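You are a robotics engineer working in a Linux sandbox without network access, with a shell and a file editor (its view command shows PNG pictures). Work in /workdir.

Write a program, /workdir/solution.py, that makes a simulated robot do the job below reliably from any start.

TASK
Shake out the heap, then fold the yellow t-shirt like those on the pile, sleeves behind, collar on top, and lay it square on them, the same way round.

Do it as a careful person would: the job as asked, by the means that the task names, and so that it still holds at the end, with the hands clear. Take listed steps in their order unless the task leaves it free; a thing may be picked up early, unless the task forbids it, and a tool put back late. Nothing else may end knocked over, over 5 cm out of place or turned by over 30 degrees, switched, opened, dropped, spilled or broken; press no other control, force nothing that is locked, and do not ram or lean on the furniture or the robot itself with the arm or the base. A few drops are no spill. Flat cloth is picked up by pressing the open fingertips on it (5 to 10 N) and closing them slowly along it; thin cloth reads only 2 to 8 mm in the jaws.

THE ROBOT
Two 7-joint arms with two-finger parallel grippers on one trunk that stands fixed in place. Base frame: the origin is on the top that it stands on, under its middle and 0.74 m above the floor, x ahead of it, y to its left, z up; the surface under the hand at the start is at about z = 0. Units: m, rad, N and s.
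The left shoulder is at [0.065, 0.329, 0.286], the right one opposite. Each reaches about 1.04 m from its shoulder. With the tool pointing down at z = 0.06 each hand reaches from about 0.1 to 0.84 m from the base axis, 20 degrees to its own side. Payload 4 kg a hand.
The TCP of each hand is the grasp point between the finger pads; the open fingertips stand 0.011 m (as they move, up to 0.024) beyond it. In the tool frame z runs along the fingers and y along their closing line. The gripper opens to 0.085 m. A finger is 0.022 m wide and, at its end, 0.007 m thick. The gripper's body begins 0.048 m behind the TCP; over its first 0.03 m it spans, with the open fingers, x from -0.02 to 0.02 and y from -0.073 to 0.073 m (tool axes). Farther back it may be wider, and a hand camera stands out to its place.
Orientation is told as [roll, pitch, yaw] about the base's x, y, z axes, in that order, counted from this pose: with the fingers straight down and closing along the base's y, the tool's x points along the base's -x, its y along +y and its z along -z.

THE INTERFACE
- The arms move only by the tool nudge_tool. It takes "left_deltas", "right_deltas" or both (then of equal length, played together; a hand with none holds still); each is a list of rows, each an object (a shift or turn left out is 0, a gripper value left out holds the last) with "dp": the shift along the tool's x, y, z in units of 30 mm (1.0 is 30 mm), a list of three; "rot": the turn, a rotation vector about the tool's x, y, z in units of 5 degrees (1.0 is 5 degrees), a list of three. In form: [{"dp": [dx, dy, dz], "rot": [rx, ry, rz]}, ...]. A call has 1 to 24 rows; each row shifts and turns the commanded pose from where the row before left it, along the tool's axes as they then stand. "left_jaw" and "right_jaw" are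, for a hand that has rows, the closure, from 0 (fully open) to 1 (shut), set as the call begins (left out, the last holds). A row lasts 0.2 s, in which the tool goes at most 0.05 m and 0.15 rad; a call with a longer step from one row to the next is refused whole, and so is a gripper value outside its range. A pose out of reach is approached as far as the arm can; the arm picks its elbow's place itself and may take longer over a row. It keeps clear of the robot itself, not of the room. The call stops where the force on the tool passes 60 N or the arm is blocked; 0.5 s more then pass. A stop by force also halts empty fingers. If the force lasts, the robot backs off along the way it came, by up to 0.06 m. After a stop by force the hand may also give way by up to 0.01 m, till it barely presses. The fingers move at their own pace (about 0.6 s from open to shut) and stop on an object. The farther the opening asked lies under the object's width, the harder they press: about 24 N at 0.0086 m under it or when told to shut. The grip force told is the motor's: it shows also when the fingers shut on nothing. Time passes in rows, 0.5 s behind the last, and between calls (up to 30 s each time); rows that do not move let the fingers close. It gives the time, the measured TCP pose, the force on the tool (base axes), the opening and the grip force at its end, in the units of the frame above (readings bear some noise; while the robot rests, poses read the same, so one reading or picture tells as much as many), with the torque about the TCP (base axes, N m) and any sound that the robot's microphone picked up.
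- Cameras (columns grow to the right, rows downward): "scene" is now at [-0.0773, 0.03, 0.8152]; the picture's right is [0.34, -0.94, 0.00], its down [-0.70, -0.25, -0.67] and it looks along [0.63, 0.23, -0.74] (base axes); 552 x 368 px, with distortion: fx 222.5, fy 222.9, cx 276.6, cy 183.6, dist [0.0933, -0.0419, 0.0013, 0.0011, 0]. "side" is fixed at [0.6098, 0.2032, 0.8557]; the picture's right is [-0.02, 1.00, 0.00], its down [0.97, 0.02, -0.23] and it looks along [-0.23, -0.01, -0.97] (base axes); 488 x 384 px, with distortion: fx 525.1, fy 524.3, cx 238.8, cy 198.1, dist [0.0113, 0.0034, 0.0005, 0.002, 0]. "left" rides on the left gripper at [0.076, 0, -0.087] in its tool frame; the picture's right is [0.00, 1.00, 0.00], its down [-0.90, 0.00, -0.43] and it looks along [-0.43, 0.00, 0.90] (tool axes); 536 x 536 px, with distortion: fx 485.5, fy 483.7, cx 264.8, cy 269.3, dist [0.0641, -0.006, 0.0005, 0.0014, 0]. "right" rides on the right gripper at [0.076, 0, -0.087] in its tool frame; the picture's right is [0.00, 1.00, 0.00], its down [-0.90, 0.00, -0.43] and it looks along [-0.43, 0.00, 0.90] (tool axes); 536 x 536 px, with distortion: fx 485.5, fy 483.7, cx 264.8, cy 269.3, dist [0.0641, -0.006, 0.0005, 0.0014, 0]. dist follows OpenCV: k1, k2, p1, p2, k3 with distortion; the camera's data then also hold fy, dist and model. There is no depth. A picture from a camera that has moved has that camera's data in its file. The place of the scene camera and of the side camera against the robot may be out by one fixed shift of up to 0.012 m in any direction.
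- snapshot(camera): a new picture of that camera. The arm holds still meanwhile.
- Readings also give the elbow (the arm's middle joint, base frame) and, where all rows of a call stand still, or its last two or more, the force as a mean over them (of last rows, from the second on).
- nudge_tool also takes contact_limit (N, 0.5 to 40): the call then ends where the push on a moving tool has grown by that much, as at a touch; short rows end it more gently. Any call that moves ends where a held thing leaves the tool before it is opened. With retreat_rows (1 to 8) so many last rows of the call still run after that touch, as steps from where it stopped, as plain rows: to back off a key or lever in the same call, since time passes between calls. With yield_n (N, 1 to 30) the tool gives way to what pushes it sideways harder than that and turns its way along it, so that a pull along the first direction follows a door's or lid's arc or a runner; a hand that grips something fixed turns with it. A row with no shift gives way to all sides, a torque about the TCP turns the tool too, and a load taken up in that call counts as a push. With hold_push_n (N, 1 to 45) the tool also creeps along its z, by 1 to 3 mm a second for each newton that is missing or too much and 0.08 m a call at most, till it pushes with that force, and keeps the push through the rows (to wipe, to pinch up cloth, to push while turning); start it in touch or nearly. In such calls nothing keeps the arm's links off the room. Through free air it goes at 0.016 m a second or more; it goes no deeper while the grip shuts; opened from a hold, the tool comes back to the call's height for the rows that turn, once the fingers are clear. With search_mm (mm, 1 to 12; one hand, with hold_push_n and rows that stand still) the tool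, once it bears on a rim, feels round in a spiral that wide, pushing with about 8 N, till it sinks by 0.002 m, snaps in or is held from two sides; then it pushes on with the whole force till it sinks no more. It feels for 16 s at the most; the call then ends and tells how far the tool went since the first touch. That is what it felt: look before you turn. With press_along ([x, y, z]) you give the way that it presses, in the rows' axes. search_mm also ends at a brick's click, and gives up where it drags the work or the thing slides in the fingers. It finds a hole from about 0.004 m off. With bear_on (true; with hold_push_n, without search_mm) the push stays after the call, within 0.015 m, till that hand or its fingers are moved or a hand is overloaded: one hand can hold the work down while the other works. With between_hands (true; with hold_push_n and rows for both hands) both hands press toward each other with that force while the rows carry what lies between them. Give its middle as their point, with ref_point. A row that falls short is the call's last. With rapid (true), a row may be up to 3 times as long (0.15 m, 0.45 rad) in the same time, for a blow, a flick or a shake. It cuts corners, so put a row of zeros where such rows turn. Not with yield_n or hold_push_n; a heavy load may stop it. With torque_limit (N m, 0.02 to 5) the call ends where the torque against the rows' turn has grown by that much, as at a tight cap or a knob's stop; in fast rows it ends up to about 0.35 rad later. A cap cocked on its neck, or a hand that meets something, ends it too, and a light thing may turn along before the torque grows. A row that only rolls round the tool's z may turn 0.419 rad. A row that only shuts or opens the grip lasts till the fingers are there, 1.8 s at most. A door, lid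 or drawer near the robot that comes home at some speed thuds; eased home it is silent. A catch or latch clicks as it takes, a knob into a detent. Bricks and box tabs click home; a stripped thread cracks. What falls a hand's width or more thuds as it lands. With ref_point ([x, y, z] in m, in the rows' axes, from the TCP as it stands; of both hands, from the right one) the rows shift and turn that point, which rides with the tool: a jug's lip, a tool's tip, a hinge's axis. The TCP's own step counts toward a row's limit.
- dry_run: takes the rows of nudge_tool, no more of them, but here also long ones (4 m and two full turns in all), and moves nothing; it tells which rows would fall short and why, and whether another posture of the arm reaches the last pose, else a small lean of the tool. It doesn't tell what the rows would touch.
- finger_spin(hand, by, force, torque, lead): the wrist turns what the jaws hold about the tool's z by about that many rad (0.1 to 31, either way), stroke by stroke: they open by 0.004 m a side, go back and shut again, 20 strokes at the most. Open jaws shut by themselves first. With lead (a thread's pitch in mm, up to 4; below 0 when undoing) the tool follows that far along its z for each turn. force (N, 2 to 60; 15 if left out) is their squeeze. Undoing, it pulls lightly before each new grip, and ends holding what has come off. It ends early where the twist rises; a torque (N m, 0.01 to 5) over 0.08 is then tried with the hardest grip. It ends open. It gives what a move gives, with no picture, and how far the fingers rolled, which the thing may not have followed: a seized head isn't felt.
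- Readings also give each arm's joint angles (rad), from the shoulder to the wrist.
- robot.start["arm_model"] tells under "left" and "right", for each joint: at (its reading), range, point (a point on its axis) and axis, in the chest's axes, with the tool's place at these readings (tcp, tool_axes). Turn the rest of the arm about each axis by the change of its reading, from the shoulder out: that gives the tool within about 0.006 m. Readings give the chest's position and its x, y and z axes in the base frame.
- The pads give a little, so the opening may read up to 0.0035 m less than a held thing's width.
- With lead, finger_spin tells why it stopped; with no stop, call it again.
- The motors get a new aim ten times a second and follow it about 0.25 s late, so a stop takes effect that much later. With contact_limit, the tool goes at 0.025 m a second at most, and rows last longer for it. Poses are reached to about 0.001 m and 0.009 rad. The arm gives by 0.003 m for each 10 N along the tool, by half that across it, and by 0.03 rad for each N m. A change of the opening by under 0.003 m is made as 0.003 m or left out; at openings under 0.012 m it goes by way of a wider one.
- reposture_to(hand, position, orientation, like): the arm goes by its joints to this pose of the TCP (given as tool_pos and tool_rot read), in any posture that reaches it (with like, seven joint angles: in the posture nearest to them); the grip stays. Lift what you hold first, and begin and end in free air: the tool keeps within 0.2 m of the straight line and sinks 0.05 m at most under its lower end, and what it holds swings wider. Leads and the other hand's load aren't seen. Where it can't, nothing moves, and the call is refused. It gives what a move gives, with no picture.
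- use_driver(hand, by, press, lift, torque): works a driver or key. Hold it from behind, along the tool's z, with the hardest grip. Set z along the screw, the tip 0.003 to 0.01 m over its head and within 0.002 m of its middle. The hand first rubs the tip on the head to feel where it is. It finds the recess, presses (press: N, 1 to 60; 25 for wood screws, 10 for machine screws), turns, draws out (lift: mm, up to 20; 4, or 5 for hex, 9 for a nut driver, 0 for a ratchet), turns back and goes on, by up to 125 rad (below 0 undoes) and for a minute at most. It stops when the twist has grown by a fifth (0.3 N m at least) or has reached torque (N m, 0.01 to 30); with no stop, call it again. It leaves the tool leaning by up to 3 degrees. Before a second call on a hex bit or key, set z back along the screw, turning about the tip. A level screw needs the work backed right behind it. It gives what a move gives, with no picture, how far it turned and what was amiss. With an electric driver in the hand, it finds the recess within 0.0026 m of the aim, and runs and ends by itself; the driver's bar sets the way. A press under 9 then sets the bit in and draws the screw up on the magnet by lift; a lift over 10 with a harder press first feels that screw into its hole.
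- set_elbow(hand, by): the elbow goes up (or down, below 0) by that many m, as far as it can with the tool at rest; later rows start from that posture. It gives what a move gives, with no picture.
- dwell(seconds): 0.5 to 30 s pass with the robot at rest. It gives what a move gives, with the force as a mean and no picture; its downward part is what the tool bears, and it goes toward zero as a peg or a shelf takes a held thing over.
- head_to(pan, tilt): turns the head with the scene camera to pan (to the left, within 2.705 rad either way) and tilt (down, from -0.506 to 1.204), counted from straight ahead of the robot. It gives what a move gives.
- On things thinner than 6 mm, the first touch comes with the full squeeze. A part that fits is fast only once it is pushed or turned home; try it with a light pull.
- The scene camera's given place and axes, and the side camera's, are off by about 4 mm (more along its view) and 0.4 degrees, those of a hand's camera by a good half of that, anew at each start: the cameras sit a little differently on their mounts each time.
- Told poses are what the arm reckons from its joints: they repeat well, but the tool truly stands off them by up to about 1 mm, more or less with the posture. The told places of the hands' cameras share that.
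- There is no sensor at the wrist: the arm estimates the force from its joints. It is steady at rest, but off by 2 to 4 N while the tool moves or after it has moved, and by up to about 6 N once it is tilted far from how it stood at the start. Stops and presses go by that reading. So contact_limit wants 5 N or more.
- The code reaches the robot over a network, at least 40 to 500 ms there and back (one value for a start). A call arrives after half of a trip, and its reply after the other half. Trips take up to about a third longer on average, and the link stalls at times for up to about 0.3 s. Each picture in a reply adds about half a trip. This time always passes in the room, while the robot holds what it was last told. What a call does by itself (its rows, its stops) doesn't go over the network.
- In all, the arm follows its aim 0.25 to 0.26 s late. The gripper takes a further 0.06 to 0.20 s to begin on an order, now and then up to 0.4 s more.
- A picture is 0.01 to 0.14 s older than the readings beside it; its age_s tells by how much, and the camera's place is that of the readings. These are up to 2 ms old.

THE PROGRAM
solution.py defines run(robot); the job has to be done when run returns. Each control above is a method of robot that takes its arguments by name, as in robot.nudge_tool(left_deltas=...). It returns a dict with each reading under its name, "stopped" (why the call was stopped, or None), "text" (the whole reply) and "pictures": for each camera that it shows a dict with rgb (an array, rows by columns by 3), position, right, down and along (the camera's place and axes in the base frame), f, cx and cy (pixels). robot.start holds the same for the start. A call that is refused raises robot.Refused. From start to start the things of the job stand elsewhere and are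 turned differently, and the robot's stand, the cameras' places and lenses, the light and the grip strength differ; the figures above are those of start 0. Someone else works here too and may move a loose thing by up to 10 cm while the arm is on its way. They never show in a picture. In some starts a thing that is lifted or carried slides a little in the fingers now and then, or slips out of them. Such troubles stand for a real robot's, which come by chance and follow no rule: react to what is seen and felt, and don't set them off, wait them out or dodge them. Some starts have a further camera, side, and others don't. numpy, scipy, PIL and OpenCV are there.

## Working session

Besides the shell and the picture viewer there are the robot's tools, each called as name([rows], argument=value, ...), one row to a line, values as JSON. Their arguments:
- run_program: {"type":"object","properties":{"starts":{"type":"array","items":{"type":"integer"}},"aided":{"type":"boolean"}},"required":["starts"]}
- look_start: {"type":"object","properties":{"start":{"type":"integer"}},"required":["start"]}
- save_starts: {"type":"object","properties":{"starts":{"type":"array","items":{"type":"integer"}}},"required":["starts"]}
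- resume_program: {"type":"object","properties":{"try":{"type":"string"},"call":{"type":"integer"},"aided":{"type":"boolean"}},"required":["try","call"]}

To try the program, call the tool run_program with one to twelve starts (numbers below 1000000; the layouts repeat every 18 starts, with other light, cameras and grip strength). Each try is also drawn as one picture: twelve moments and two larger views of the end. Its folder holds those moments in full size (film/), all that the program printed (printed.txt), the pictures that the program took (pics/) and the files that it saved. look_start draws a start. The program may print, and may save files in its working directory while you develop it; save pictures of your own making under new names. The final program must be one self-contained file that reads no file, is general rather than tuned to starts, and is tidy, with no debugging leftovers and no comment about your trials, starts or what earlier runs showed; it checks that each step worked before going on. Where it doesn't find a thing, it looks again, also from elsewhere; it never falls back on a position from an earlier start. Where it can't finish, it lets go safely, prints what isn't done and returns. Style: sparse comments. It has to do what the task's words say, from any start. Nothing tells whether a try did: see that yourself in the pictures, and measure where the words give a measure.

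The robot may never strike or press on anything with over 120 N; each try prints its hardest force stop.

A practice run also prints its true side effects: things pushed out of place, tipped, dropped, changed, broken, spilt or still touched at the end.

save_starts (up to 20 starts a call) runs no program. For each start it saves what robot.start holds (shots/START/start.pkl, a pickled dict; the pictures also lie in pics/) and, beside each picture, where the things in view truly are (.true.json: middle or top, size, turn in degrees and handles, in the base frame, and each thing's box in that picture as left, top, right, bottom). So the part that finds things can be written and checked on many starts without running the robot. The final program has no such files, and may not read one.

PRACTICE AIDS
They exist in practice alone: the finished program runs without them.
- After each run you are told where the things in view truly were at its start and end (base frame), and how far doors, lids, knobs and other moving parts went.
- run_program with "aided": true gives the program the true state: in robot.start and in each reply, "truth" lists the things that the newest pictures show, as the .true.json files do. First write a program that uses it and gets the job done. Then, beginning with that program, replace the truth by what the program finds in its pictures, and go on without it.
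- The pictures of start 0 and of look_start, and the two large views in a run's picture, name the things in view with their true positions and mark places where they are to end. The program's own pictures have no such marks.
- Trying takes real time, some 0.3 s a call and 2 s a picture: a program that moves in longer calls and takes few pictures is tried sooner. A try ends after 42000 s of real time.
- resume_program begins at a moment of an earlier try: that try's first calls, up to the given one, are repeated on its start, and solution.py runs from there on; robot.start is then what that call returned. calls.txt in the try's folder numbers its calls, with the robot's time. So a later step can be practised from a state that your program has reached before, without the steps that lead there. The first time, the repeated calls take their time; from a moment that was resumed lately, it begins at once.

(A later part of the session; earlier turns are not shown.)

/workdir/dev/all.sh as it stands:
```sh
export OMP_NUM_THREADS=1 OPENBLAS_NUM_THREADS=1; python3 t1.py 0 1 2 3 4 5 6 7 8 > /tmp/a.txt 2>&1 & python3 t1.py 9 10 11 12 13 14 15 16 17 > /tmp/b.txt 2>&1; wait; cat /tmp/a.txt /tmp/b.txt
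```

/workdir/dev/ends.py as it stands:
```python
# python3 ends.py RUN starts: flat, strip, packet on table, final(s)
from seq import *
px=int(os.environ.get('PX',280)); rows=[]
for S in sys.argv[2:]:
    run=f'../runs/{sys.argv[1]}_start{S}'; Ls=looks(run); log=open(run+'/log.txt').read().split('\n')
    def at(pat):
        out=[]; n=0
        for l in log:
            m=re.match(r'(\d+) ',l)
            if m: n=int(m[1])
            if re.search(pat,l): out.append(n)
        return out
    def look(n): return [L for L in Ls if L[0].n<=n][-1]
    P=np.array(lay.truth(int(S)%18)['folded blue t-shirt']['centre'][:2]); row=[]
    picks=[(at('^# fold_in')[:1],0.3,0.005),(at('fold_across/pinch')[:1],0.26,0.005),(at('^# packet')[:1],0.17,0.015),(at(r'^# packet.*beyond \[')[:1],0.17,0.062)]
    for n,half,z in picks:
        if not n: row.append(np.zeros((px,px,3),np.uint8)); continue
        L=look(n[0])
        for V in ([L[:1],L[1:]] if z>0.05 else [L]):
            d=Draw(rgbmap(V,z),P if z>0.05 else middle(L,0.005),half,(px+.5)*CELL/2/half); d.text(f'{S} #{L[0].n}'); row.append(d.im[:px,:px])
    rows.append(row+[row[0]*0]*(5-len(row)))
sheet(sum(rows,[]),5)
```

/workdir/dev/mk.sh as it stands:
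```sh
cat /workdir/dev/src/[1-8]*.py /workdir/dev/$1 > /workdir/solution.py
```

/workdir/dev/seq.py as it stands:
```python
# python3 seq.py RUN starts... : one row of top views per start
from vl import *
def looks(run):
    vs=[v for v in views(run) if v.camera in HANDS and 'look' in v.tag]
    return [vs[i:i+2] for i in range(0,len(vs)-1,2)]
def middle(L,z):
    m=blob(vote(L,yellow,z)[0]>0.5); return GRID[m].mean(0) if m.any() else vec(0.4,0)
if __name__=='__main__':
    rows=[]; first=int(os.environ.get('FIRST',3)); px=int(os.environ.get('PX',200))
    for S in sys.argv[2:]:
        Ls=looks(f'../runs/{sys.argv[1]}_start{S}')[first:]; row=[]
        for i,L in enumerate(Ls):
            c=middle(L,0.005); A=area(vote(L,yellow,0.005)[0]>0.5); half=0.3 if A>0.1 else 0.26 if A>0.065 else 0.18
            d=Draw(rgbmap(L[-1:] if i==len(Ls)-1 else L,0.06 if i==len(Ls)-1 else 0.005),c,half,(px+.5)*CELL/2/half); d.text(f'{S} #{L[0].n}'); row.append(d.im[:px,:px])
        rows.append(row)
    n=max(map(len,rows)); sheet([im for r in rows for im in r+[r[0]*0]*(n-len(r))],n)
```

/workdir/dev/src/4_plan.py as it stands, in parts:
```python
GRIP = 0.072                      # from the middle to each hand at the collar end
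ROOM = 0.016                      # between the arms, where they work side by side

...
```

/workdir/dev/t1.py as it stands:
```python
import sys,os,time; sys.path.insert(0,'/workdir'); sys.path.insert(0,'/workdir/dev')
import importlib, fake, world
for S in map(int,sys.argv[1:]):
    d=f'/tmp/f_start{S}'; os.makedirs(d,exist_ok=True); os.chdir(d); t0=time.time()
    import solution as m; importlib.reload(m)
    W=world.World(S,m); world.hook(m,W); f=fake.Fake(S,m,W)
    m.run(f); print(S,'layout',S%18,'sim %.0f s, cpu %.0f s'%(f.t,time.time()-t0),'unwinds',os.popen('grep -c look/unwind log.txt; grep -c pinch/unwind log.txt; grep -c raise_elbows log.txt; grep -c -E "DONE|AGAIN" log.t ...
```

View /workdir/dev/v/a.png

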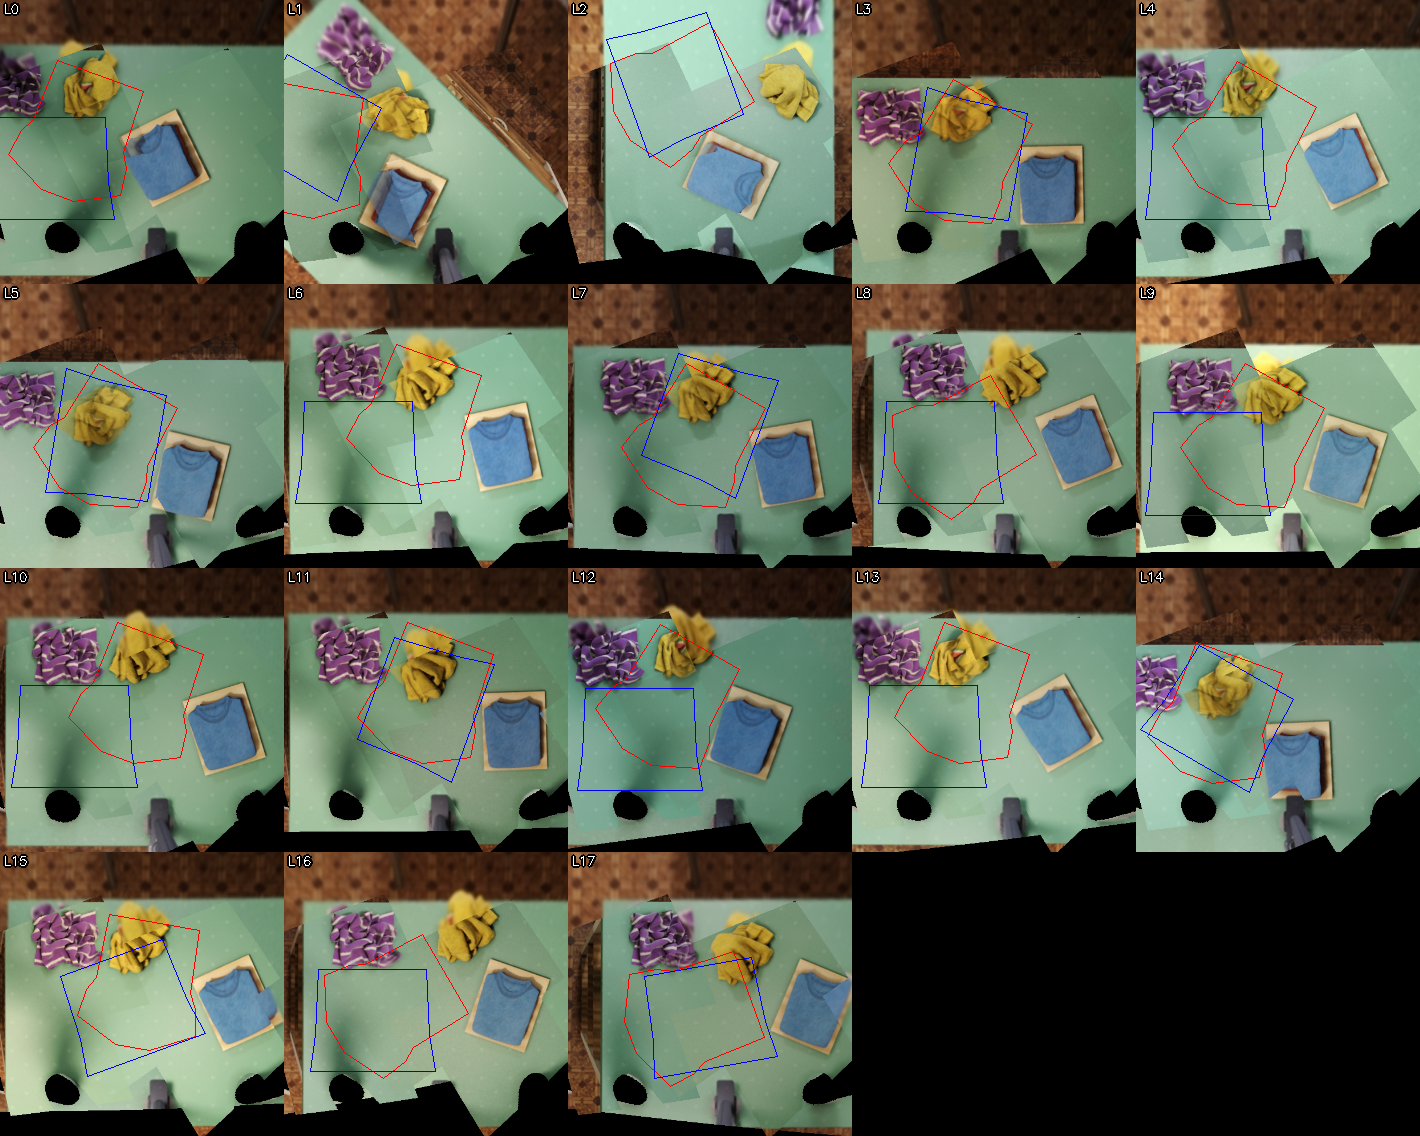

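```bash
cd /workdir/dev; sh mk.sh x4.py; sh all.sh
```

```text
0 layout 0 sim 171 s, cpu 10 s unwinds ['6', '0', '0', '1'] 
1 layout 1 sim 165 s, cpu 17 s unwinds ['5', '0', '0', '1'] 
32 [47.2|11] nudge spread/spread/lay_from_hem/lay/lay 23  WARN clearance 0.010
2 layout 2 sim 172 s, cpu 22 s unwinds ['9', '0', '0', '1'] 
22 [35.2|8] nudge spread/spread/shake_out/lay_out/lay/lay/let_go 7  WARN clearance 0.004
98 [141.3|21] nudge stack/stack/attempt/attempt/logged/carry_packet/pinch/pinch/travel 9  WARN clearance 0.011
117 [167.9|22] nudge stack/stack/see_packet/see_packet/see_cloth/see_cloth/look/travel 10  WARN clearance 0.006
3 layout 3 sim 185 s, cpu 10 s unwinds ['10', '0', '1', '1'] 
20 [30.0|2] nudge spread/spread/shake_out/lay_out/lay/lay/let_go 7  WARN right hand out of reach row 5 0.007 0.02
4 layout 4 sim 171 s, cpu 13 s unwinds ['7', '0', '1', '1'] 
5 layout 5 sim 187 s, cpu 12 s unwinds ['11', '0', '1', '1'] 
21 [32.7|2] nudge spread/spread/shake_out/lay_out/lay/lay 19  WARN clearance 0.008
22 [34.8|3] nudge spread/spread/shake_out/lay_out/lay/lay/let_go 7  WARN clearance 0.010
6 layout 6 sim 171 s, cpu 15 s unwinds ['6', '0', '1', '1'] 
101 [144.7|14] nudge stack/stack/attempt/attempt/logged/carry_packet/pinch/pinch 5  WARN clearance 0.011
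102 [146.2|14] nudge stack/stack/attempt/attempt/logged/carry_packet/pinch/pinch 4  WARN clearance 0.010
7 layout 7 sim 178 s, cpu 14 s unwinds ['9', '0', '1', '1'] 
82 [119.4|11] nudge fold/fold/attempt/attempt/logged/<lambda>/fold_across/pinch/pinch/travel 8  WARN clearance 0.009
85 [120.9|11] nudge fold/fold/attempt/attempt/logged/<lambda>/fold_across/pinch/pinch 4  WARN clearance 0.009
86 [122.6|11] nudge fold/fold/attempt/attempt/logged/<lambda>/fold_across/pinch/pinch 5  WARN clearance 0.009
8 layout 8 sim 177 s, cpu 18 s unwinds ['8', '0', '0', '1'] 
33 [53.6|10] nudge spread/spread/lay_from_hem/lay/lay 23  WARN clearance 0.012
80 [119.7|14] nudge fold/fold/attempt/attempt/logged/<lambda>/fold_across/pinch/pinch/travel 6  WARN clearance 0.010
83 [121.2|14] nudge fold/fold/attempt/attempt/logged/<lambda>/fold_across/pinch/pinch 4  WARN clearance 0.011
84 [122.9|14] nudge fold/fold/attempt/attempt/logged/<lambda>/fold_across/pinch/pinch 5  WARN clearance 0.007
85 [124.4|14] nudge fold/fold/attempt/attempt/logged/<lambda>/fold_across/pinch/pinch 4  WARN clearance 0.007
101 [147.7|16] nudge stack/stack/attempt/attempt/logged/carry_packet/pinch/pinch 5  WARN clearance 0.005
102 [149.2|16] nudge stack/stack/attempt/attempt/logged/carry_packet/pinch/pinch 4  WARN clearance 0.005
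104 [156.2|17] nudge stack/stack/attempt/attempt/logged/carry_packet/lay_packet 22  WARN clearance 0.008
9 layout 9 sim 165 s, cpu 20 s unwinds ['3', '0', '0', '1'] 
33 [51.8|14] nudge spread/spread/lay_from_hem/lay/lay 23  WARN clearance 0.009
10 layout 10 sim 167 s, cpu 10 s unwinds ['4', '0', '2', '1'] 
100 [141.1|8] nudge stack/stack/attempt/attempt/logged/carry_packet/pinch/pinch 5  WARN clearance 0.010
101 [142.6|8] nudge stack/stack/attempt/attempt/logged/carry_packet/pinch/pinch 4  WARN clearance 0.010
11 layout 11 sim 172 s, cpu 11 s unwinds ['5', '0', '2', '1'] 
102 [146.0|10] nudge stack/stack/attempt/attempt/logged/carry_packet/pinch/pinch 5  WARN clearance 0.011
103 [147.5|10] nudge stack/stack/attempt/attempt/logged/carry_packet/pinch/pinch 4  WARN clearance 0.010
12 layout 12 sim 167 s, cpu 11 s unwinds ['7', '0', '0', '1'] 
13 layout 13 sim 169 s, cpu 12 s unwinds ['7', '0', '0', '1'] 
14 layout 14 sim 175 s, cpu 15 s unwinds ['8', '0', '0', '1'] 
19 [26.4|6] nudge spread/spread/shake_out/lay_out/lay/lay 6  WARN clearance 0.009
20 [30.9|6] nudge spread/spread/shake_out/lay_out/lay/lay 19  WARN clearance 0.001
21 [33.0|6] nudge spread/spread/shake_out/lay_out/lay/lay/let_go 7  WARN clearance 0.003
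15 layout 15 sim 173 s, cpu 13 s unwinds ['7', '0', '3', '1'] 
16 layout 16 sim 175 s, cpu 17 s unwinds ['6', '0', '1', '1'] 
34 [56.2|11] nudge spread/spread/lay_from_hem/lay/lay 23  WARN clearance 0.009
79 [118.9|14] nudge fold/fold/attempt/attempt/logged/<lambda>/fold_across/pinch/pinch/travel 5  WARN clearance 0.010
82 [120.4|14] nudge fold/fold/attempt/attempt/logged/<lambda>/fold_across/pinch/pinch 4  WARN clearance 0.012
83 [122.1|14] nudge fold/fold/attempt/attempt/logged/<lambda>/fold_across/pinch/pinch 5  WARN clearance 0.009
84 [123.6|14] nudge fold/fold/attempt/attempt/logged/<lambda>/fold_across/pinch/pinch 4  WARN clearance 0.009
17 layout 17 sim 176 s, cpu 12 s unwinds ['6', '0', '2', '1'] 
36 [59.7|5] nudge spread/spread/lay_from_hem/lay/lay 24  WARN clearance 0.010
82 [122.8|8] nudge fold/fold/attempt/attempt/logged/<lambda>/fold_across/pinch/pinch/travel 11  WARN clearance 0.006
85 [124.3|8] nudge fold/fold/attempt/attempt/logged/<lambda>/fold_across/pinch/pinch 4  WARN clearance 0.008
86 [126.0|9] nudge fold/fold/attempt/attempt/logged/<lambda>/fold_across/pinch/pinch 5  WARN clearance 0.008
87 [127.5|9] nudge fold/fold/attempt/attempt/logged/<lambda>/fold_across/pinch/pinch 4  WARN clearance 0.008
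```

```bash
cd /workdir/dev; sed -i 's/^ROOM = 0.016 /ROOM = 0.02  /' src/4_plan.py; grep -n "^ROOM" src/4_plan.py; sh mk.sh x4.py; sh all.sh | grep -v "^[0-9]* layout" ; rm -rf old/src014; cp -r src old/src014
```

```text
4:ROOM = 0.02                       # between the arms, where they work side by side
22 [35.2|10] nudge spread/spread/shake_out/lay_out/lay/lay/let_go 7  WARN clearance 0.004
117 [168.7|26] nudge stack/stack/see_packet/see_packet/see_cloth/see_cloth/look/travel 10  WARN clearance 0.008
20 [30.0|3] nudge spread/spread/shake_out/lay_out/lay/lay/let_go 7  WARN right hand out of reach row 5 0.007 0.02
22 [34.8|2] nudge spread/spread/shake_out/lay_out/lay/lay/let_go 7  WARN clearance 0.010
33 [53.6|12] nudge spread/spread/lay_from_hem/lay/lay 23  WARN clearance 0.012
84 [124.3|15] nudge fold/fold/attempt/attempt/logged/<lambda>/fold_across/pinch/pinch 5  WARN clearance 0.009
85 [125.8|15] nudge fold/fold/attempt/attempt/logged/<lambda>/fold_across/pinch/pinch 4  WARN clearance 0.009
101 [149.3|17] nudge stack/stack/attempt/attempt/logged/carry_packet/pinch/pinch 5  WARN clearance 0.005
102 [150.8|17] nudge stack/stack/attempt/attempt/logged/carry_packet/pinch/pinch 4  WARN clearance 0.005
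100 [141.1|10] nudge stack/stack/attempt/attempt/logged/carry_packet/pinch/pinch 5  WARN clearance 0.012
101 [142.6|10] nudge stack/stack/attempt/attempt/logged/carry_packet/pinch/pinch 4  WARN clearance 0.012
20 [30.7|5] nudge spread/spread/shake_out/lay_out/lay/lay 19  WARN clearance 0.001
87 [128.0|9] nudge fold/fold/attempt/attempt/logged/<lambda>/fold_across/pinch/pinch 5  WARN clearance 0.010
88 [129.5|9] nudge fold/fold/attempt/attempt/logged/<lambda>/fold_across/pinch/pinch 4  WARN clearance 0.010
```

run_program(starts=[306,307,308,309,310,312,313,314,315,320,322,323], aided=false)

```text
start 306: the program ran to its end; ended at 276 s after 122 calls; force stops 0; side effects: none; picture: runs/014_start306/film.png
truly, at the start (base frame, m): yellow t-shirt middle [0.596, 0.236, 0.032], its own corners (two of the hem, then the upper outer ends) [[0.518, 0.221, 0.001], [0.588, 0.239, 0.001], [0.659, 0.146, 0.001], [0.53, 0.305, 0.001]], the middle of its top edge [0.682, 0.226, 0.005], 21% lying open; folded blue t-shirt middle [0.349, -0.026, 0.041], turned -63.0 degrees; folded red t-shirt middle [0.352, -0.033, 0.02], turned -65.0 degrees; washing board middle [0.351, -0.028, 0.005], turned -64.0 degrees; purple towel middle [0.598, 0.523, 0.016], its own corners [[0.53, 0.397, 0.001], [0.693, 0.419, 0.012], [0.653, 0.626, 0.001], [0.509, 0.628, 0.001]], 29% lying open
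truly, at the end (base frame, m): yellow t-shirt middle [0.341, -0.031, 0.064], its own corners (two of the hem, then the upper outer ends) [[0.395, 0.044, 0.062], [0.42, -0.026, 0.066], [0.382, -0.088, 0.061], [0.33, 0.01, 0.067]], the middle of its top edge [0.442, 0.013, 0.053], 29% lying open; purple towel middle [0.598, 0.523, 0.016], its own corners [[0.519, 0.391, 0.001], [0.693, 0.419, 0.012], [0.653, 0.626, 0.001], [0.509, 0.628, 0.001]], 29% lying open

start 307: the program ran to its end; ended at 270 s after 136 calls; force stops 0; side effects: none; picture: runs/014_start307/film.png
truly, at the start (base frame, m): yellow t-shirt middle [0.505, 0.145, 0.032], its own corners (two of the hem, then the upper outer ends) [[0.46, 0.21, 0.001], [0.505, 0.152, 0.001], [0.447, 0.051, 0.001], [0.542, 0.232, 0.001]], the middle of its top edge [0.53, 0.061, 0.005], 20% lying open; purple towel middle [0.722, 0.301, 0.016], its own corners [[0.585, 0.259, 0.001], [0.716, 0.16, 0.012], [0.833, 0.335, 0.001], [0.733, 0.438, 0.001]], 29% lying open; folded blue t-shirt middle [0.195, 0.133, 0.041], turned -115.0 degrees; folded red t-shirt middle [0.195, 0.128, 0.02], turned -116.0 degrees; washing board middle [0.194, 0.131, 0.005], turned -116.0 degrees
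truly, at the end (base frame, m): yellow t-shirt middle [0.193, 0.133, 0.067], its own corners (two of the hem, then the upper outer ends) [[0.276, 0.149, 0.074], [0.241, 0.099, 0.075], [0.187, 0.104, 0.07], [0.253, 0.173, 0.06]], the middle of its top edge [0.283, 0.107, 0.053], 26% lying open
truly, parts that move: noodle machine crank turns from 0 (shut) to 360 (open) degrees: 0 at the start, 0 to 0 on the way, 0 at the end

start 308: the program ran to its end; ended at 352 s after 149 calls; force stops 0; side effects: none; picture: runs/014_start308/film.png
truly, at the start (base frame, m): yellow t-shirt middle [0.589, -0.22, 0.032], its own corners (two of the hem, then the upper outer ends) [[0.577, -0.142, 0.001], [0.591, -0.213, 0.001], [0.495, -0.279, 0.001], [0.66, -0.158, 0.001]], the middle of its top edge [0.574, -0.306, 0.005], 21% lying open; folded blue t-shirt middle [0.296, -0.019, 0.041], turned 156.0 degrees; folded red t-shirt middle [0.295, -0.017, 0.02], turned 154.0 degrees; washing board middle [0.293, -0.018, 0.005], turned 155.0 degrees
truly, at the end (base frame, m): yellow t-shirt middle [0.298, -0.012, 0.064], its own corners (two of the hem, then the upper outer ends) [[0.327, -0.12, 0.064], [0.235, -0.064, 0.063], [0.226, -0.029, 0.06], [0.34, -0.034, 0.057]], the middle of its top edge [0.27, -0.102, 0.053], 29% lying open

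start 309: the program ran to its end; ended at 246 s after 125 calls; force stops 0; side effects: none; picture: runs/014_start309/film.png
truly, at the start (base frame, m): yellow t-shirt middle [0.502, 0.165, 0.032], its own corners (two of the hem, then the upper outer ends) [[0.423, 0.171, 0.001], [0.496, 0.169, 0.001], [0.538, 0.06, 0.001], [0.459, 0.249, 0.001]], the middle of its top edge [0.582, 0.13, 0.005], 20% lying open; purple towel middle [0.498, 0.423, 0.016], its own corners [[0.43, 0.297, 0.001], [0.593, 0.319, 0.012], [0.553, 0.526, 0.001], [0.409, 0.528, 0.001]], 29% lying open; folded blue t-shirt middle [0.254, -0.148, 0.041], turned -88.0 degrees; folded red t-shirt middle [0.257, -0.152, 0.02], turned -90.0 degrees; washing board middle [0.254, -0.15, 0.005], turned -89.0 degrees
truly, at the end (base frame, m): yellow t-shirt middle [0.263, -0.151, 0.066], its own corners (two of the hem, then the upper outer ends) [[0.317, -0.081, 0.072], [0.31, -0.202, 0.075], [0.274, -0.197, 0.064], [0.295, -0.072, 0.062]], the middle of its top edge [0.355, -0.152, 0.056], 25% lying open; purple towel middle [0.499, 0.421, 0.015], its own corners [[0.447, 0.268, 0.001], [0.598, 0.321, 0.011], [0.553, 0.526, 0.001], [0.409, 0.528, 0.001]], 30% lying open

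start 310: the program ran to its end; ended at 237 s after 120 calls; force stops 0; side effects: none; picture: runs/014_start310/film.png
truly, at the start (base frame, m): yellow t-shirt middle [0.593, 0.156, 0.032], its own corners (two of the hem, then the upper outer ends) [[0.515, 0.143, 0.001], [0.586, 0.158, 0.001], [0.652, 0.063, 0.001], [0.53, 0.226, 0.001]], the middle of its top edge [0.679, 0.141, 0.005], 21% lying open; folded blue t-shirt middle [0.332, -0.181, 0.041], turned -64.0 degrees; folded red t-shirt middle [0.335, -0.188, 0.02], turned -66.0 degrees; washing board middle [0.333, -0.183, 0.005], turned -65.0 degrees; purple towel middle [0.598, 0.424, 0.016], its own corners [[0.53, 0.297, 0.001], [0.693, 0.319, 0.012], [0.653, 0.526, 0.001], [0.509, 0.528, 0.001]], 29% lying open
truly, at the end (base frame, m): yellow t-shirt middle [0.33, -0.188, 0.065], its own corners (two of the hem, then the upper outer ends) [[0.379, -0.11, 0.066], [0.412, -0.193, 0.063], [0.354, -0.181, 0.057], [0.314, -0.121, 0.06]], the middle of its top edge [0.426, -0.133, 0.053], 29% lying open; purple towel middle [0.598, 0.423, 0.016], its own corners [[0.515, 0.288, 0.001], [0.693, 0.319, 0.012], [0.653, 0.526, 0.001], [0.509, 0.528, 0.001]], 29% lying open; folded blue t-shirt middle [0.332, -0.181, 0.041], turned -64.0 degrees; folded red t-shirt middle [0.335, -0.188, 0.02], turned -66.0 degrees; washing board middle [0.333, -0.183, 0.005], turned -65.0 degrees

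start 312: the program ran to its end; ended at 267 s after 120 calls; force stops 0; side effects: none; picture: runs/014_start312/film.png
truly, at the start (base frame, m): yellow t-shirt middle [0.563, 0.059, 0.032], its own corners (two of the hem, then the upper outer ends) [[0.484, 0.054, 0.001], [0.556, 0.063, 0.001], [0.613, -0.039, 0.001], [0.507, 0.136, 0.001]], the middle of its top edge [0.647, 0.037, 0.005], 21% lying open; folded blue t-shirt middle [0.333, -0.216, 0.041], turned -77.0 degrees; folded red t-shirt middle [0.337, -0.214, 0.02], turned -79.0 degrees; washing board middle [0.334, -0.218, 0.005], turned -78.0 degrees; purple towel middle [0.598, 0.323, 0.016], its own corners [[0.53, 0.197, 0.001], [0.693, 0.219, 0.012], [0.653, 0.426, 0.001], [0.509, 0.428, 0.001]], 29% lying open
truly, at the end (base frame, m): yellow t-shirt middle [0.327, -0.227, 0.064], its own corners (two of the hem, then the upper outer ends) [[0.383, -0.159, 0.067], [0.413, -0.242, 0.062], [0.37, -0.279, 0.065], [0.338, -0.16, 0.061]], the middle of its top edge [0.433, -0.192, 0.053], 29% lying open; noodle machine crank middle [0.424, 0.844, 0.187], turned to 0.0 degrees (shut 0.0, open 360.0); folded blue t-shirt middle [0.333, -0.216, 0.041], turned -77.0 degrees; folded red t-shirt middle [0.337, -0.214, 0.02], turned -79.0 degrees; purple towel middle [0.598, 0.323, 0.016], its own corners [[0.533, 0.19, 0.001], [0.693, 0.219, 0.012], [0.653, 0.426, 0.001], [0.509, 0.428, 0.001]], 29% lying open; washing board middle [0.334, -0.218, 0.005], turned -78.0 degrees
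truly, parts that move: noodle machine crank turns from 0 (shut) to 360 (open) degrees: 0 at the start, 0 to 0 on the way, 0 at the end

start 313: the program ran to its end; ended at 249 s after 125 calls; force stops 0; side effects: none; picture: runs/014_start313/film.png
truly, at the start (base frame, m): yellow t-shirt middle [0.522, 0.073, 0.032], its own corners (two of the hem, then the upper outer ends) [[0.444, 0.058, 0.001], [0.515, 0.075, 0.001], [0.584, -0.019, 0.001], [0.457, 0.142, 0.001]], the middle of its top edge [0.608, 0.061, 0.005], 21% lying open; purple towel middle [0.548, 0.324, 0.016], its own corners [[0.48, 0.197, 0.001], [0.643, 0.219, 0.012], [0.603, 0.426, 0.001], [0.459, 0.428, 0.001]], 29% lying open; folded blue t-shirt middle [0.271, -0.215, 0.041], turned -80.0 degrees; folded red t-shirt middle [0.275, -0.214, 0.02], turned -81.0 degrees; washing board middle [0.272, -0.218, 0.005], turned -80.0 degrees
truly, at the end (base frame, m): yellow t-shirt middle [0.263, -0.213, 0.066], its own corners (two of the hem, then the upper outer ends) [[0.343, -0.156, 0.075], [0.337, -0.239, 0.069], [0.301, -0.222, 0.064], [0.277, -0.147, 0.06]], the middle of its top edge [0.351, -0.171, 0.053], 28% lying open; purple towel middle [0.547, 0.323, 0.015], its own corners [[0.432, 0.186, 0.001], [0.643, 0.219, 0.012], [0.603, 0.426, 0.001], [0.459, 0.428, 0.001]], 31% lying open; folded blue t-shirt middle [0.271, -0.215, 0.041], turned -80.0 degrees; folded red t-shirt middle [0.275, -0.214, 0.02], turned -81.0 degrees; washing board middle [0.272, -0.218, 0.005], turned -80.0 degrees

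start 314: the program ran to its end; ended at 280 s after 124 calls; force stops 0; side effects: none; picture: runs/014_start314/film.png
truly, at the start (base frame, m): yellow t-shirt middle [0.568, -0.01, 0.032], its own corners (two of the hem, then the upper outer ends) [[0.489, -0.001, 0.001], [0.561, -0.006, 0.001], [0.599, -0.116, 0.001], [0.526, 0.075, 0.001]], the middle of its top edge [0.646, -0.047, 0.005], 21% lying open; folded blue t-shirt middle [0.35, -0.243, 0.041], turned -68.0 degrees; folded red t-shirt middle [0.354, -0.248, 0.02], turned -69.0 degrees; washing board middle [0.352, -0.245, 0.005], turned -68.0 degrees; purple towel middle [0.598, 0.273, 0.016], its own corners [[0.53, 0.147, 0.001], [0.693, 0.169, 0.012], [0.653, 0.376, 0.001], [0.509, 0.378, 0.001]], 29% lying open
truly, at the end (base frame, m): yellow t-shirt middle [0.34, -0.27, 0.066], its own corners (two of the hem, then the upper outer ends) [[0.396, -0.196, 0.065], [0.413, -0.324, 0.074], [0.365, -0.272, 0.057], [0.318, -0.23, 0.068]], the middle of its top edge [0.403, -0.233, 0.054], 25% lying open; noodle machine crank middle [0.424, 0.794, 0.187], turned to 0.0 degrees (shut 0.0, open 360.0); folded blue t-shirt middle [0.352, -0.269, 0.041], turned -75.0 degrees; folded red t-shirt middle [0.355, -0.259, 0.02], turned -73.0 degrees; washing board middle [0.352, -0.245, 0.005], turned -68.0 degrees; purple towel middle [0.598, 0.273, 0.016], its own corners [[0.516, 0.14, 0.001], [0.693, 0.169, 0.012], [0.653, 0.376, 0.001], [0.509, 0.378, 0.001]], 29% lying open
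truly, parts that move: noodle machine crank turns from 0 (shut) to 360 (open) degrees: 0 at the start, 0 to 0 on the way, 0 at the end

start 315: the program ran to its end; ended at 306 s after 131 calls; force stops 0; side effects: none; picture: runs/014_start315/film.png
truly, at the start (base frame, m): yellow t-shirt middle [0.51, 0.068, 0.032], its own corners (two of the hem, then the upper outer ends) [[0.431, 0.067, 0.001], [0.504, 0.072, 0.001], [0.555, -0.033, 0.001], [0.459, 0.147, 0.001]], the middle of its top edge [0.593, 0.041, 0.005], 21% lying open; purple towel middle [0.548, 0.323, 0.016], its own corners [[0.48, 0.197, 0.001], [0.643, 0.219, 0.012], [0.603, 0.426, 0.001], [0.459, 0.428, 0.001]], 29% lying open; folded blue t-shirt middle [0.284, -0.182, 0.041], turned -107.0 degrees; folded red t-shirt middle [0.283, -0.188, 0.02], turned -108.0 degrees; washing board middle [0.283, -0.184, 0.005], turned -108.0 degrees
truly, at the end (base frame, m): yellow t-shirt middle [0.278, -0.177, 0.065], its own corners (two of the hem, then the upper outer ends) [[0.38, -0.162, 0.063], [0.313, -0.27, 0.068], [0.272, -0.197, 0.057], [0.297, -0.118, 0.065]], the middle of its top edge [0.383, -0.212, 0.053], 29% lying open; purple towel middle [0.547, 0.322, 0.015], its own corners [[0.436, 0.178, 0.001], [0.645, 0.22, 0.011], [0.603, 0.426, 0.001], [0.459, 0.428, 0.001]], 31% lying open; folded blue t-shirt middle [0.284, -0.182, 0.041], turned -107.0 degrees; folded red t-shirt middle [0.283, -0.188, 0.02], turned -108.0 degrees; washing board middle [0.283, -0.184, 0.005], turned -108.0 degrees
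truly, parts that move: noodle machine crank turns from 0 (shut) to 360 (open) degrees: 0 at the start, 0 to 0 on the way, 0 at the end

start 320: the program ran to its end; ended at 317 s after 148 calls; force stops 0; side effects: none; picture: runs/014_start320/film.png
truly, at the start (base frame, m): yellow t-shirt middle [0.479, 0.248, 0.032], its own corners (two of the hem, then the upper outer ends) [[0.402, 0.228, 0.001], [0.472, 0.25, 0.001], [0.546, 0.16, 0.001], [0.411, 0.313, 0.001]], the middle of its top edge [0.566, 0.241, 0.005], 20% lying open; purple towel middle [0.498, 0.523, 0.016], its own corners [[0.43, 0.397, 0.001], [0.593, 0.419, 0.012], [0.553, 0.626, 0.001], [0.409, 0.628, 0.001]], 29% lying open; folded blue t-shirt middle [0.223, -0.025, 0.041], turned -87.0 degrees; folded red t-shirt middle [0.228, -0.027, 0.02], turned -88.0 degrees; washing board middle [0.224, -0.027, 0.005], turned -87.0 degrees
truly, at the end (base frame, m): yellow t-shirt middle [0.306, 0.23, 0.011], its own corners (two of the hem, then the upper outer ends) [[0.512, 0.236, 0.002], [0.476, 0.106, 0.002], [0.243, 0.253, 0.011], [0.329, 0.367, 0.006]], the middle of its top edge [0.146, 0.267, 0.004], 56% lying open

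start 322: the program ran to its end; ended at 248 s after 122 calls; force stops 0; side effects: none; picture: runs/014_start322/film.png
truly, at the start (base frame, m): yellow t-shirt middle [0.616, -0.087, 0.032], its own corners (two of the hem, then the upper outer ends) [[0.537, -0.095, 0.001], [0.609, -0.084, 0.001], [0.669, -0.183, 0.001], [0.557, -0.012, 0.001]], the middle of its top edge [0.7, -0.106, 0.005], 20% lying open; folded blue t-shirt middle [0.362, -0.233, 0.041], turned -109.0 degrees; folded red t-shirt middle [0.361, -0.238, 0.02], turned -110.0 degrees; purple towel middle [0.598, 0.273, 0.016], its own corners [[0.53, 0.147, 0.001], [0.693, 0.169, 0.012], [0.653, 0.376, 0.001], [0.509, 0.378, 0.001]], 29% lying open; washing board middle [0.362, -0.235, 0.005], turned -109.0 degrees
truly, at the end (base frame, m): yellow t-shirt middle [0.356, -0.231, 0.065], its own corners (two of the hem, then the upper outer ends) [[0.45, -0.229, 0.068], [0.412, -0.285, 0.069], [0.357, -0.276, 0.061], [0.365, -0.185, 0.062]], the middle of its top edge [0.461, -0.255, 0.053], 28% lying open; noodle machine crank middle [0.424, 0.794, 0.187], turned to 0.0 degrees (shut 0.0, open 360.0); folded blue t-shirt middle [0.362, -0.233, 0.041], turned -109.0 degrees; folded red t-shirt middle [0.361, -0.238, 0.02], turned -110.0 degrees; washing board middle [0.362, -0.235, 0.005], turned -109.0 degrees; purple towel middle [0.599, 0.271, 0.015], its own corners [[0.54, 0.114, 0.001], [0.698, 0.171, 0.011], [0.653, 0.376, 0.001], [0.509, 0.378, 0.001]], 31% lying open
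truly, parts that move: noodle machine crank turns from 0 (shut) to 360 (open) degrees: 0 at the start, 0 to 0 on the way, 0 at the end

start 323: the program ran to its end; ended at 275 s after 131 calls; force stops 0; side effects: none; picture: runs/014_start323/film.png
truly, at the start (base frame, m): yellow t-shirt middle [0.545, -0.063, 0.032], its own corners (two of the hem, then the upper outer ends) [[0.468, -0.081, 0.001], [0.538, -0.061, 0.001], [0.61, -0.153, 0.001], [0.479, 0.004, 0.001]], the middle of its top edge [0.632, -0.073, 0.005], 20% lying open; folded blue t-shirt middle [0.363, -0.31, 0.041], turned -112.0 degrees; folded red t-shirt middle [0.361, -0.312, 0.02], turned -113.0 degrees; washing board middle [0.362, -0.312, 0.005], turned -113.0 degrees; purple towel middle [0.598, 0.223, 0.016], its own corners [[0.53, 0.097, 0.001], [0.693, 0.119, 0.012], [0.653, 0.326, 0.001], [0.509, 0.328, 0.001]], 29% lying open
truly, at the end (base frame, m): yellow t-shirt middle [0.356, -0.308, 0.064], its own corners (two of the hem, then the upper outer ends) [[0.468, -0.287, 0.059], [0.398, -0.385, 0.064], [0.348, -0.385, 0.061], [0.38, -0.258, 0.066]], the middle of its top edge [0.452, -0.361, 0.053], 29% lying open; noodle machine crank middle [0.424, 0.744, 0.187], turned to 0.0 degrees (shut 0.0, open 360.0); folded blue t-shirt middle [0.363, -0.31, 0.041], turned -112.0 degrees; folded red t-shirt middle [0.361, -0.312, 0.02], turned -113.0 degrees; washing board middle [0.362, -0.312, 0.005], turned -113.0 degrees
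truly, parts that move: noodle machine crank turns from 0 (shut) to 360 (open) degrees: 0 at the start, 0 to 0 on the way, 0 at the end
```

```bash
cd /workdir/dev; for s in 306 307 308 309 310 312 313 314 315 320 322 323; do echo == $s; grep "^#" ../runs/014_start$s/log.txt | grep -v "fold_in\|^# frame\|^# pile" | cut -c3-170; done; PX=250 python3 ends.py 014 306 307 308 309 310 312; cp v/a.png v/b.png;  PX=250 python3 ends.py 014 313 314 315 320 322 323
```

```text
== 306
cloth area 0.029 motif 0 whole True hem 0.00
lay span 0.40 to [0.46 0.38] 0.0
cloth area 0.096 motif 0 whole True hem 1.14 [0.308 0.587] 74.0 False
lay span 0.28 to [0.63 0.2 ] -20.0
cloth area 0.141 motif 0 whole True hem 1.15 [0.627 0.197] -18.1 True
packet [0.5547 0.2263] -15.4 size 0.224 0.191 fill 0.92 motif 32 beyond 
packet [ 0.3481 -0.028 ] 27.2 size 0.222 0.197 fill 0.94 motif 34 beyond [[0, 7], [2, 2], [3, 5], [5, 5]]
DONE
== 307
cloth area 0.029 motif 0 whole True hem 0.00
lay span 0.40 to [0.57 0.39] -20.0
cloth area 0.095 motif 0 whole True hem 1.12 [0.411 0.263] -88.0 False
lay span 0.28 to [0.58 0.43] -10.0
cloth area 0.141 motif 0 whole True hem 1.14 [0.592 0.431] -10.0 True
packet [0.5272 0.4567] -6.9 size 0.226 0.191 fill 0.93 motif 38 beyond 
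attempt missed a hand has not got all the layers
packet [0.5123 0.467 ] -1.5 size 0.225 0.189 fill 0.88 motif 36 beyond 
packet [0.1934 0.1322] -18.4 size 0.211 0.190 fill 0.88 motif 31 beyond [[-15, 11], [7, -3], [-15, 21], [7, -13]]
DONE
== 308
cloth area 0.029 motif 0 whole True hem 0.00
lay span 0.40 to [0.67 0.03] -70.0
cloth area 0.096 motif 5 whole True hem 0.61 [0.495 0.053] -133.0 False
lay span 0.40 to [0.67 0.02] -70.0
cloth area 0.083 motif 0 whole True hem 0.67 [0.758 0.151] -15.1 False
lay span 0.40 to [0.67 0.02] -70.0
cloth area 0.104 motif 0 whole True hem 1.14 [0.741 0.037] -41.9 False
lay span 0.28 to [ 0.67 -0.02] -60.0
cloth area 0.142 motif 0 whole True hem 1.15 [ 0.667 -0.023] -59.0 True
packet [0.6305 0.0552] -58.9 size 0.224 0.201 fill 0.91 motif 34 beyond 
packet [ 0.2981 -0.0169] -114.1 size 0.219 0.200 fill 0.91 motif 35 beyond [[-2, 8], [-5, 9], [1, 6], [-2, 11]]
DONE
== 309
cloth area 0.029 motif 0 whole True hem 0.00
lay span 0.40 to [0.31 0.  ] -100.0
cloth area 0.099 motif 0 whole True hem 1.11 [0.493 0.089] -26.2 False
lay span 0.28 to [0.54 0.05] -30.0
cloth area 0.134 motif 0 whole True hem 1.11 [0.554 0.054] -31.6 True
packet [0.4887 0.0907] -33.2 size 0.216 0.188 fill 0.92 motif 40 beyond 
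packet [ 0.2651 -0.1517] 3.7 size 0.208 0.192 fill 0.88 motif 31 beyond [[1, 5], [13, 7], [-22, 20], [-9, -9]]
DONE
== 310
cloth area 0.029 motif 0 whole True hem 0.00
lay span 0.40 to [0.46 0.29] 0.0
cloth area 0.096 motif 3 whole True hem 0.99 [0.391 0.146] -59.5 False
lay span 0.28 to [0.62 0.04] -30.0
cloth area 0.139 motif 0 whole True hem 1.15 [0.63  0.047] -30.9 True
packet [0.561  0.0842] -30.0 size 0.223 0.204 fill 0.89 motif 37 beyond 
packet [ 0.3399 -0.185 ] 29.5 size 0.214 0.202 fill 0.92 motif 30 beyond [[-2, 9], [10, 9], [-12, 22], [1, -3]]
DONE
== 312
cloth area 0.028 motif 0 whole True hem 0.00
lay span 0.40 to [0.46 0.3 ] 0.0
cloth area 0.098 motif 4 whole True hem 1.13 [0.359 0.472] 68.9 False
lay span 0.28 to [ 0.64 -0.01] -20.0
cloth area 0.140 motif 0 whole True hem 1.15 [ 0.642 -0.015] -19.3 True
packet [0.5792 0.0211] -14.8 size 0.226 0.192 fill 0.92 motif 36 beyond 
packet [ 0.3366 -0.2276] 17.5 size 0.218 0.194 fill 0.92 motif 35 beyond [[-4, 3], [10, 5], [-7, 20], [6, -12]]
DONE
== 313
cloth area 0.028 motif 0 whole True hem 0.00
lay span 0.40 to [0.47 0.2 ] 70.0
cloth area 0.096 motif 3 whole True hem 1.14 [0.212 0.129] 147.1 False
lay span 0.28 to [ 0.59 -0.01] -20.0
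cloth area 0.138 motif 0 whole True hem 1.15 [ 0.6   -0.016] -20.9 True
packet [0.5386 0.0098] -18.4 size 0.228 0.189 fill 0.90 motif 34 beyond 
packet [ 0.2714 -0.2187] 12.3 size 0.222 0.191 fill 0.90 motif 33 beyond [[-1, 4], [5, 1], [1, 8], [7, -2]]
DONE
== 314
cloth area 0.029 motif 0 whole True hem 0.00
lay span 0.40 to [0.46 0.24] 0.0
cloth area 0.093 motif 4 whole True hem 0.99 [0.431 0.349] 45.0 False
lay span 0.28 to [ 0.38 -0.08] -70.0
cloth area 0.134 motif 0 whole True hem 1.12 [ 0.409 -0.08 ] -67.7 True
packet [ 0.3948 -0.0207] -62.9 size 0.223 0.194 fill 0.90 motif 32 beyond 
packet [ 0.3424 -0.2719] 18.0 size 0.204 0.195 fill 0.88 motif 36 beyond [[-26, 6], [-12, -2], [-8, 13], [6, -8]]
DONE
== 315
cloth area 0.029 motif 0 whole True hem 0.00
lay span 0.40 to [0.48 0.22] 60.0
cloth area 0.097 motif 3 whole True hem 1.15 [0.212 0.196] 135.3 False
lay span 0.28 to [ 0.57 -0.02] -30.0
cloth area 0.141 motif 0 whole True hem 1.14 [ 0.573 -0.028] -28.8 True
packet [0.5111 0.0076] -29.8 size 0.225 0.197 fill 0.92 motif 32 beyond 
packet [ 0.2853 -0.1859] -17.6 size 0.218 0.198 fill 0.94 motif 33 beyond [[6, 4], [4, 12], [-3, 10], [-5, 6]]
DONE
== 320
cloth area 0.029 motif 0 whole True hem 0.00
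lay span 0.40 to [0.51 0.18] -30.0
cloth area 0.099 motif 0 whole True hem 1.15 [0.308 0.075] -103.3 False
lay span 0.28 to [0.58 0.18] -20.0
cloth area 0.144 motif 0 whole True hem 1.14 [0.587 0.178] -19.9 True
packet [0.5314 0.2089] -18.0 size 0.237 0.196 fill 0.90 motif 38 beyond 
packet [ 0.2255 -0.0116] 4.3 size 0.212 0.232 fill 0.73 motif 33 beyond [[-11, 43], [0, 8], [-8, 18], [3, 32]]
TROUBLE Trouble('the folded shirt is not like those on the pile')
cloth area 0.038 motif 36 whole True hem 0.00
lay span 0.12 to [0.57 0.16] -20.0
cloth area 0.082 motif 0 whole True hem 0.19 [0.521 0.246] 3.6 False
TROUBLE Trouble('the shirt would not lie flat')
== 322
cloth area 0.028 motif 0 whole True hem 0.00
lay span 0.40 to [0.46 0.24] 0.0
cloth area 0.096 motif 6 whole True hem 1.13 [0.342 0.414] 72.3 False
lay span 0.28 to [ 0.62 -0.03] -20.0
cloth area 0.138 motif 0 whole True hem 1.14 [ 0.625 -0.024] -20.3 True
packet [0.5436 0.0037] -19.3 size 0.222 0.197 fill 0.88 motif 34 beyond 
packet [ 0.3642 -0.2364] -17.9 size 0.214 0.196 fill 0.93 motif 35 beyond [[1, 7], [2, 6], [-5, 8], [-3, 5]]
DONE
== 323
cloth area 0.028 motif 0 whole True hem 0.00
lay span 0.40 to [0.47 0.09] 10.0
cloth area 0.098 motif 0 whole True hem 1.13 [0.417 0.189] 55.6 False
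lay span 0.28 to [ 0.39 -0.08] -70.0
cloth area 0.140 motif 0 whole True hem 1.14 [ 0.39  -0.085] -70.4 True
packet [ 0.3766 -0.0149] -65.3 size 0.222 0.196 fill 0.92 motif 34 beyond 
packet [ 0.3633 -0.3065] -24.2 size 0.222 0.198 fill 0.91 motif 35 beyond [[6, 3], [-1, 8], [6, 0], [-2, 12]]
DONE
```

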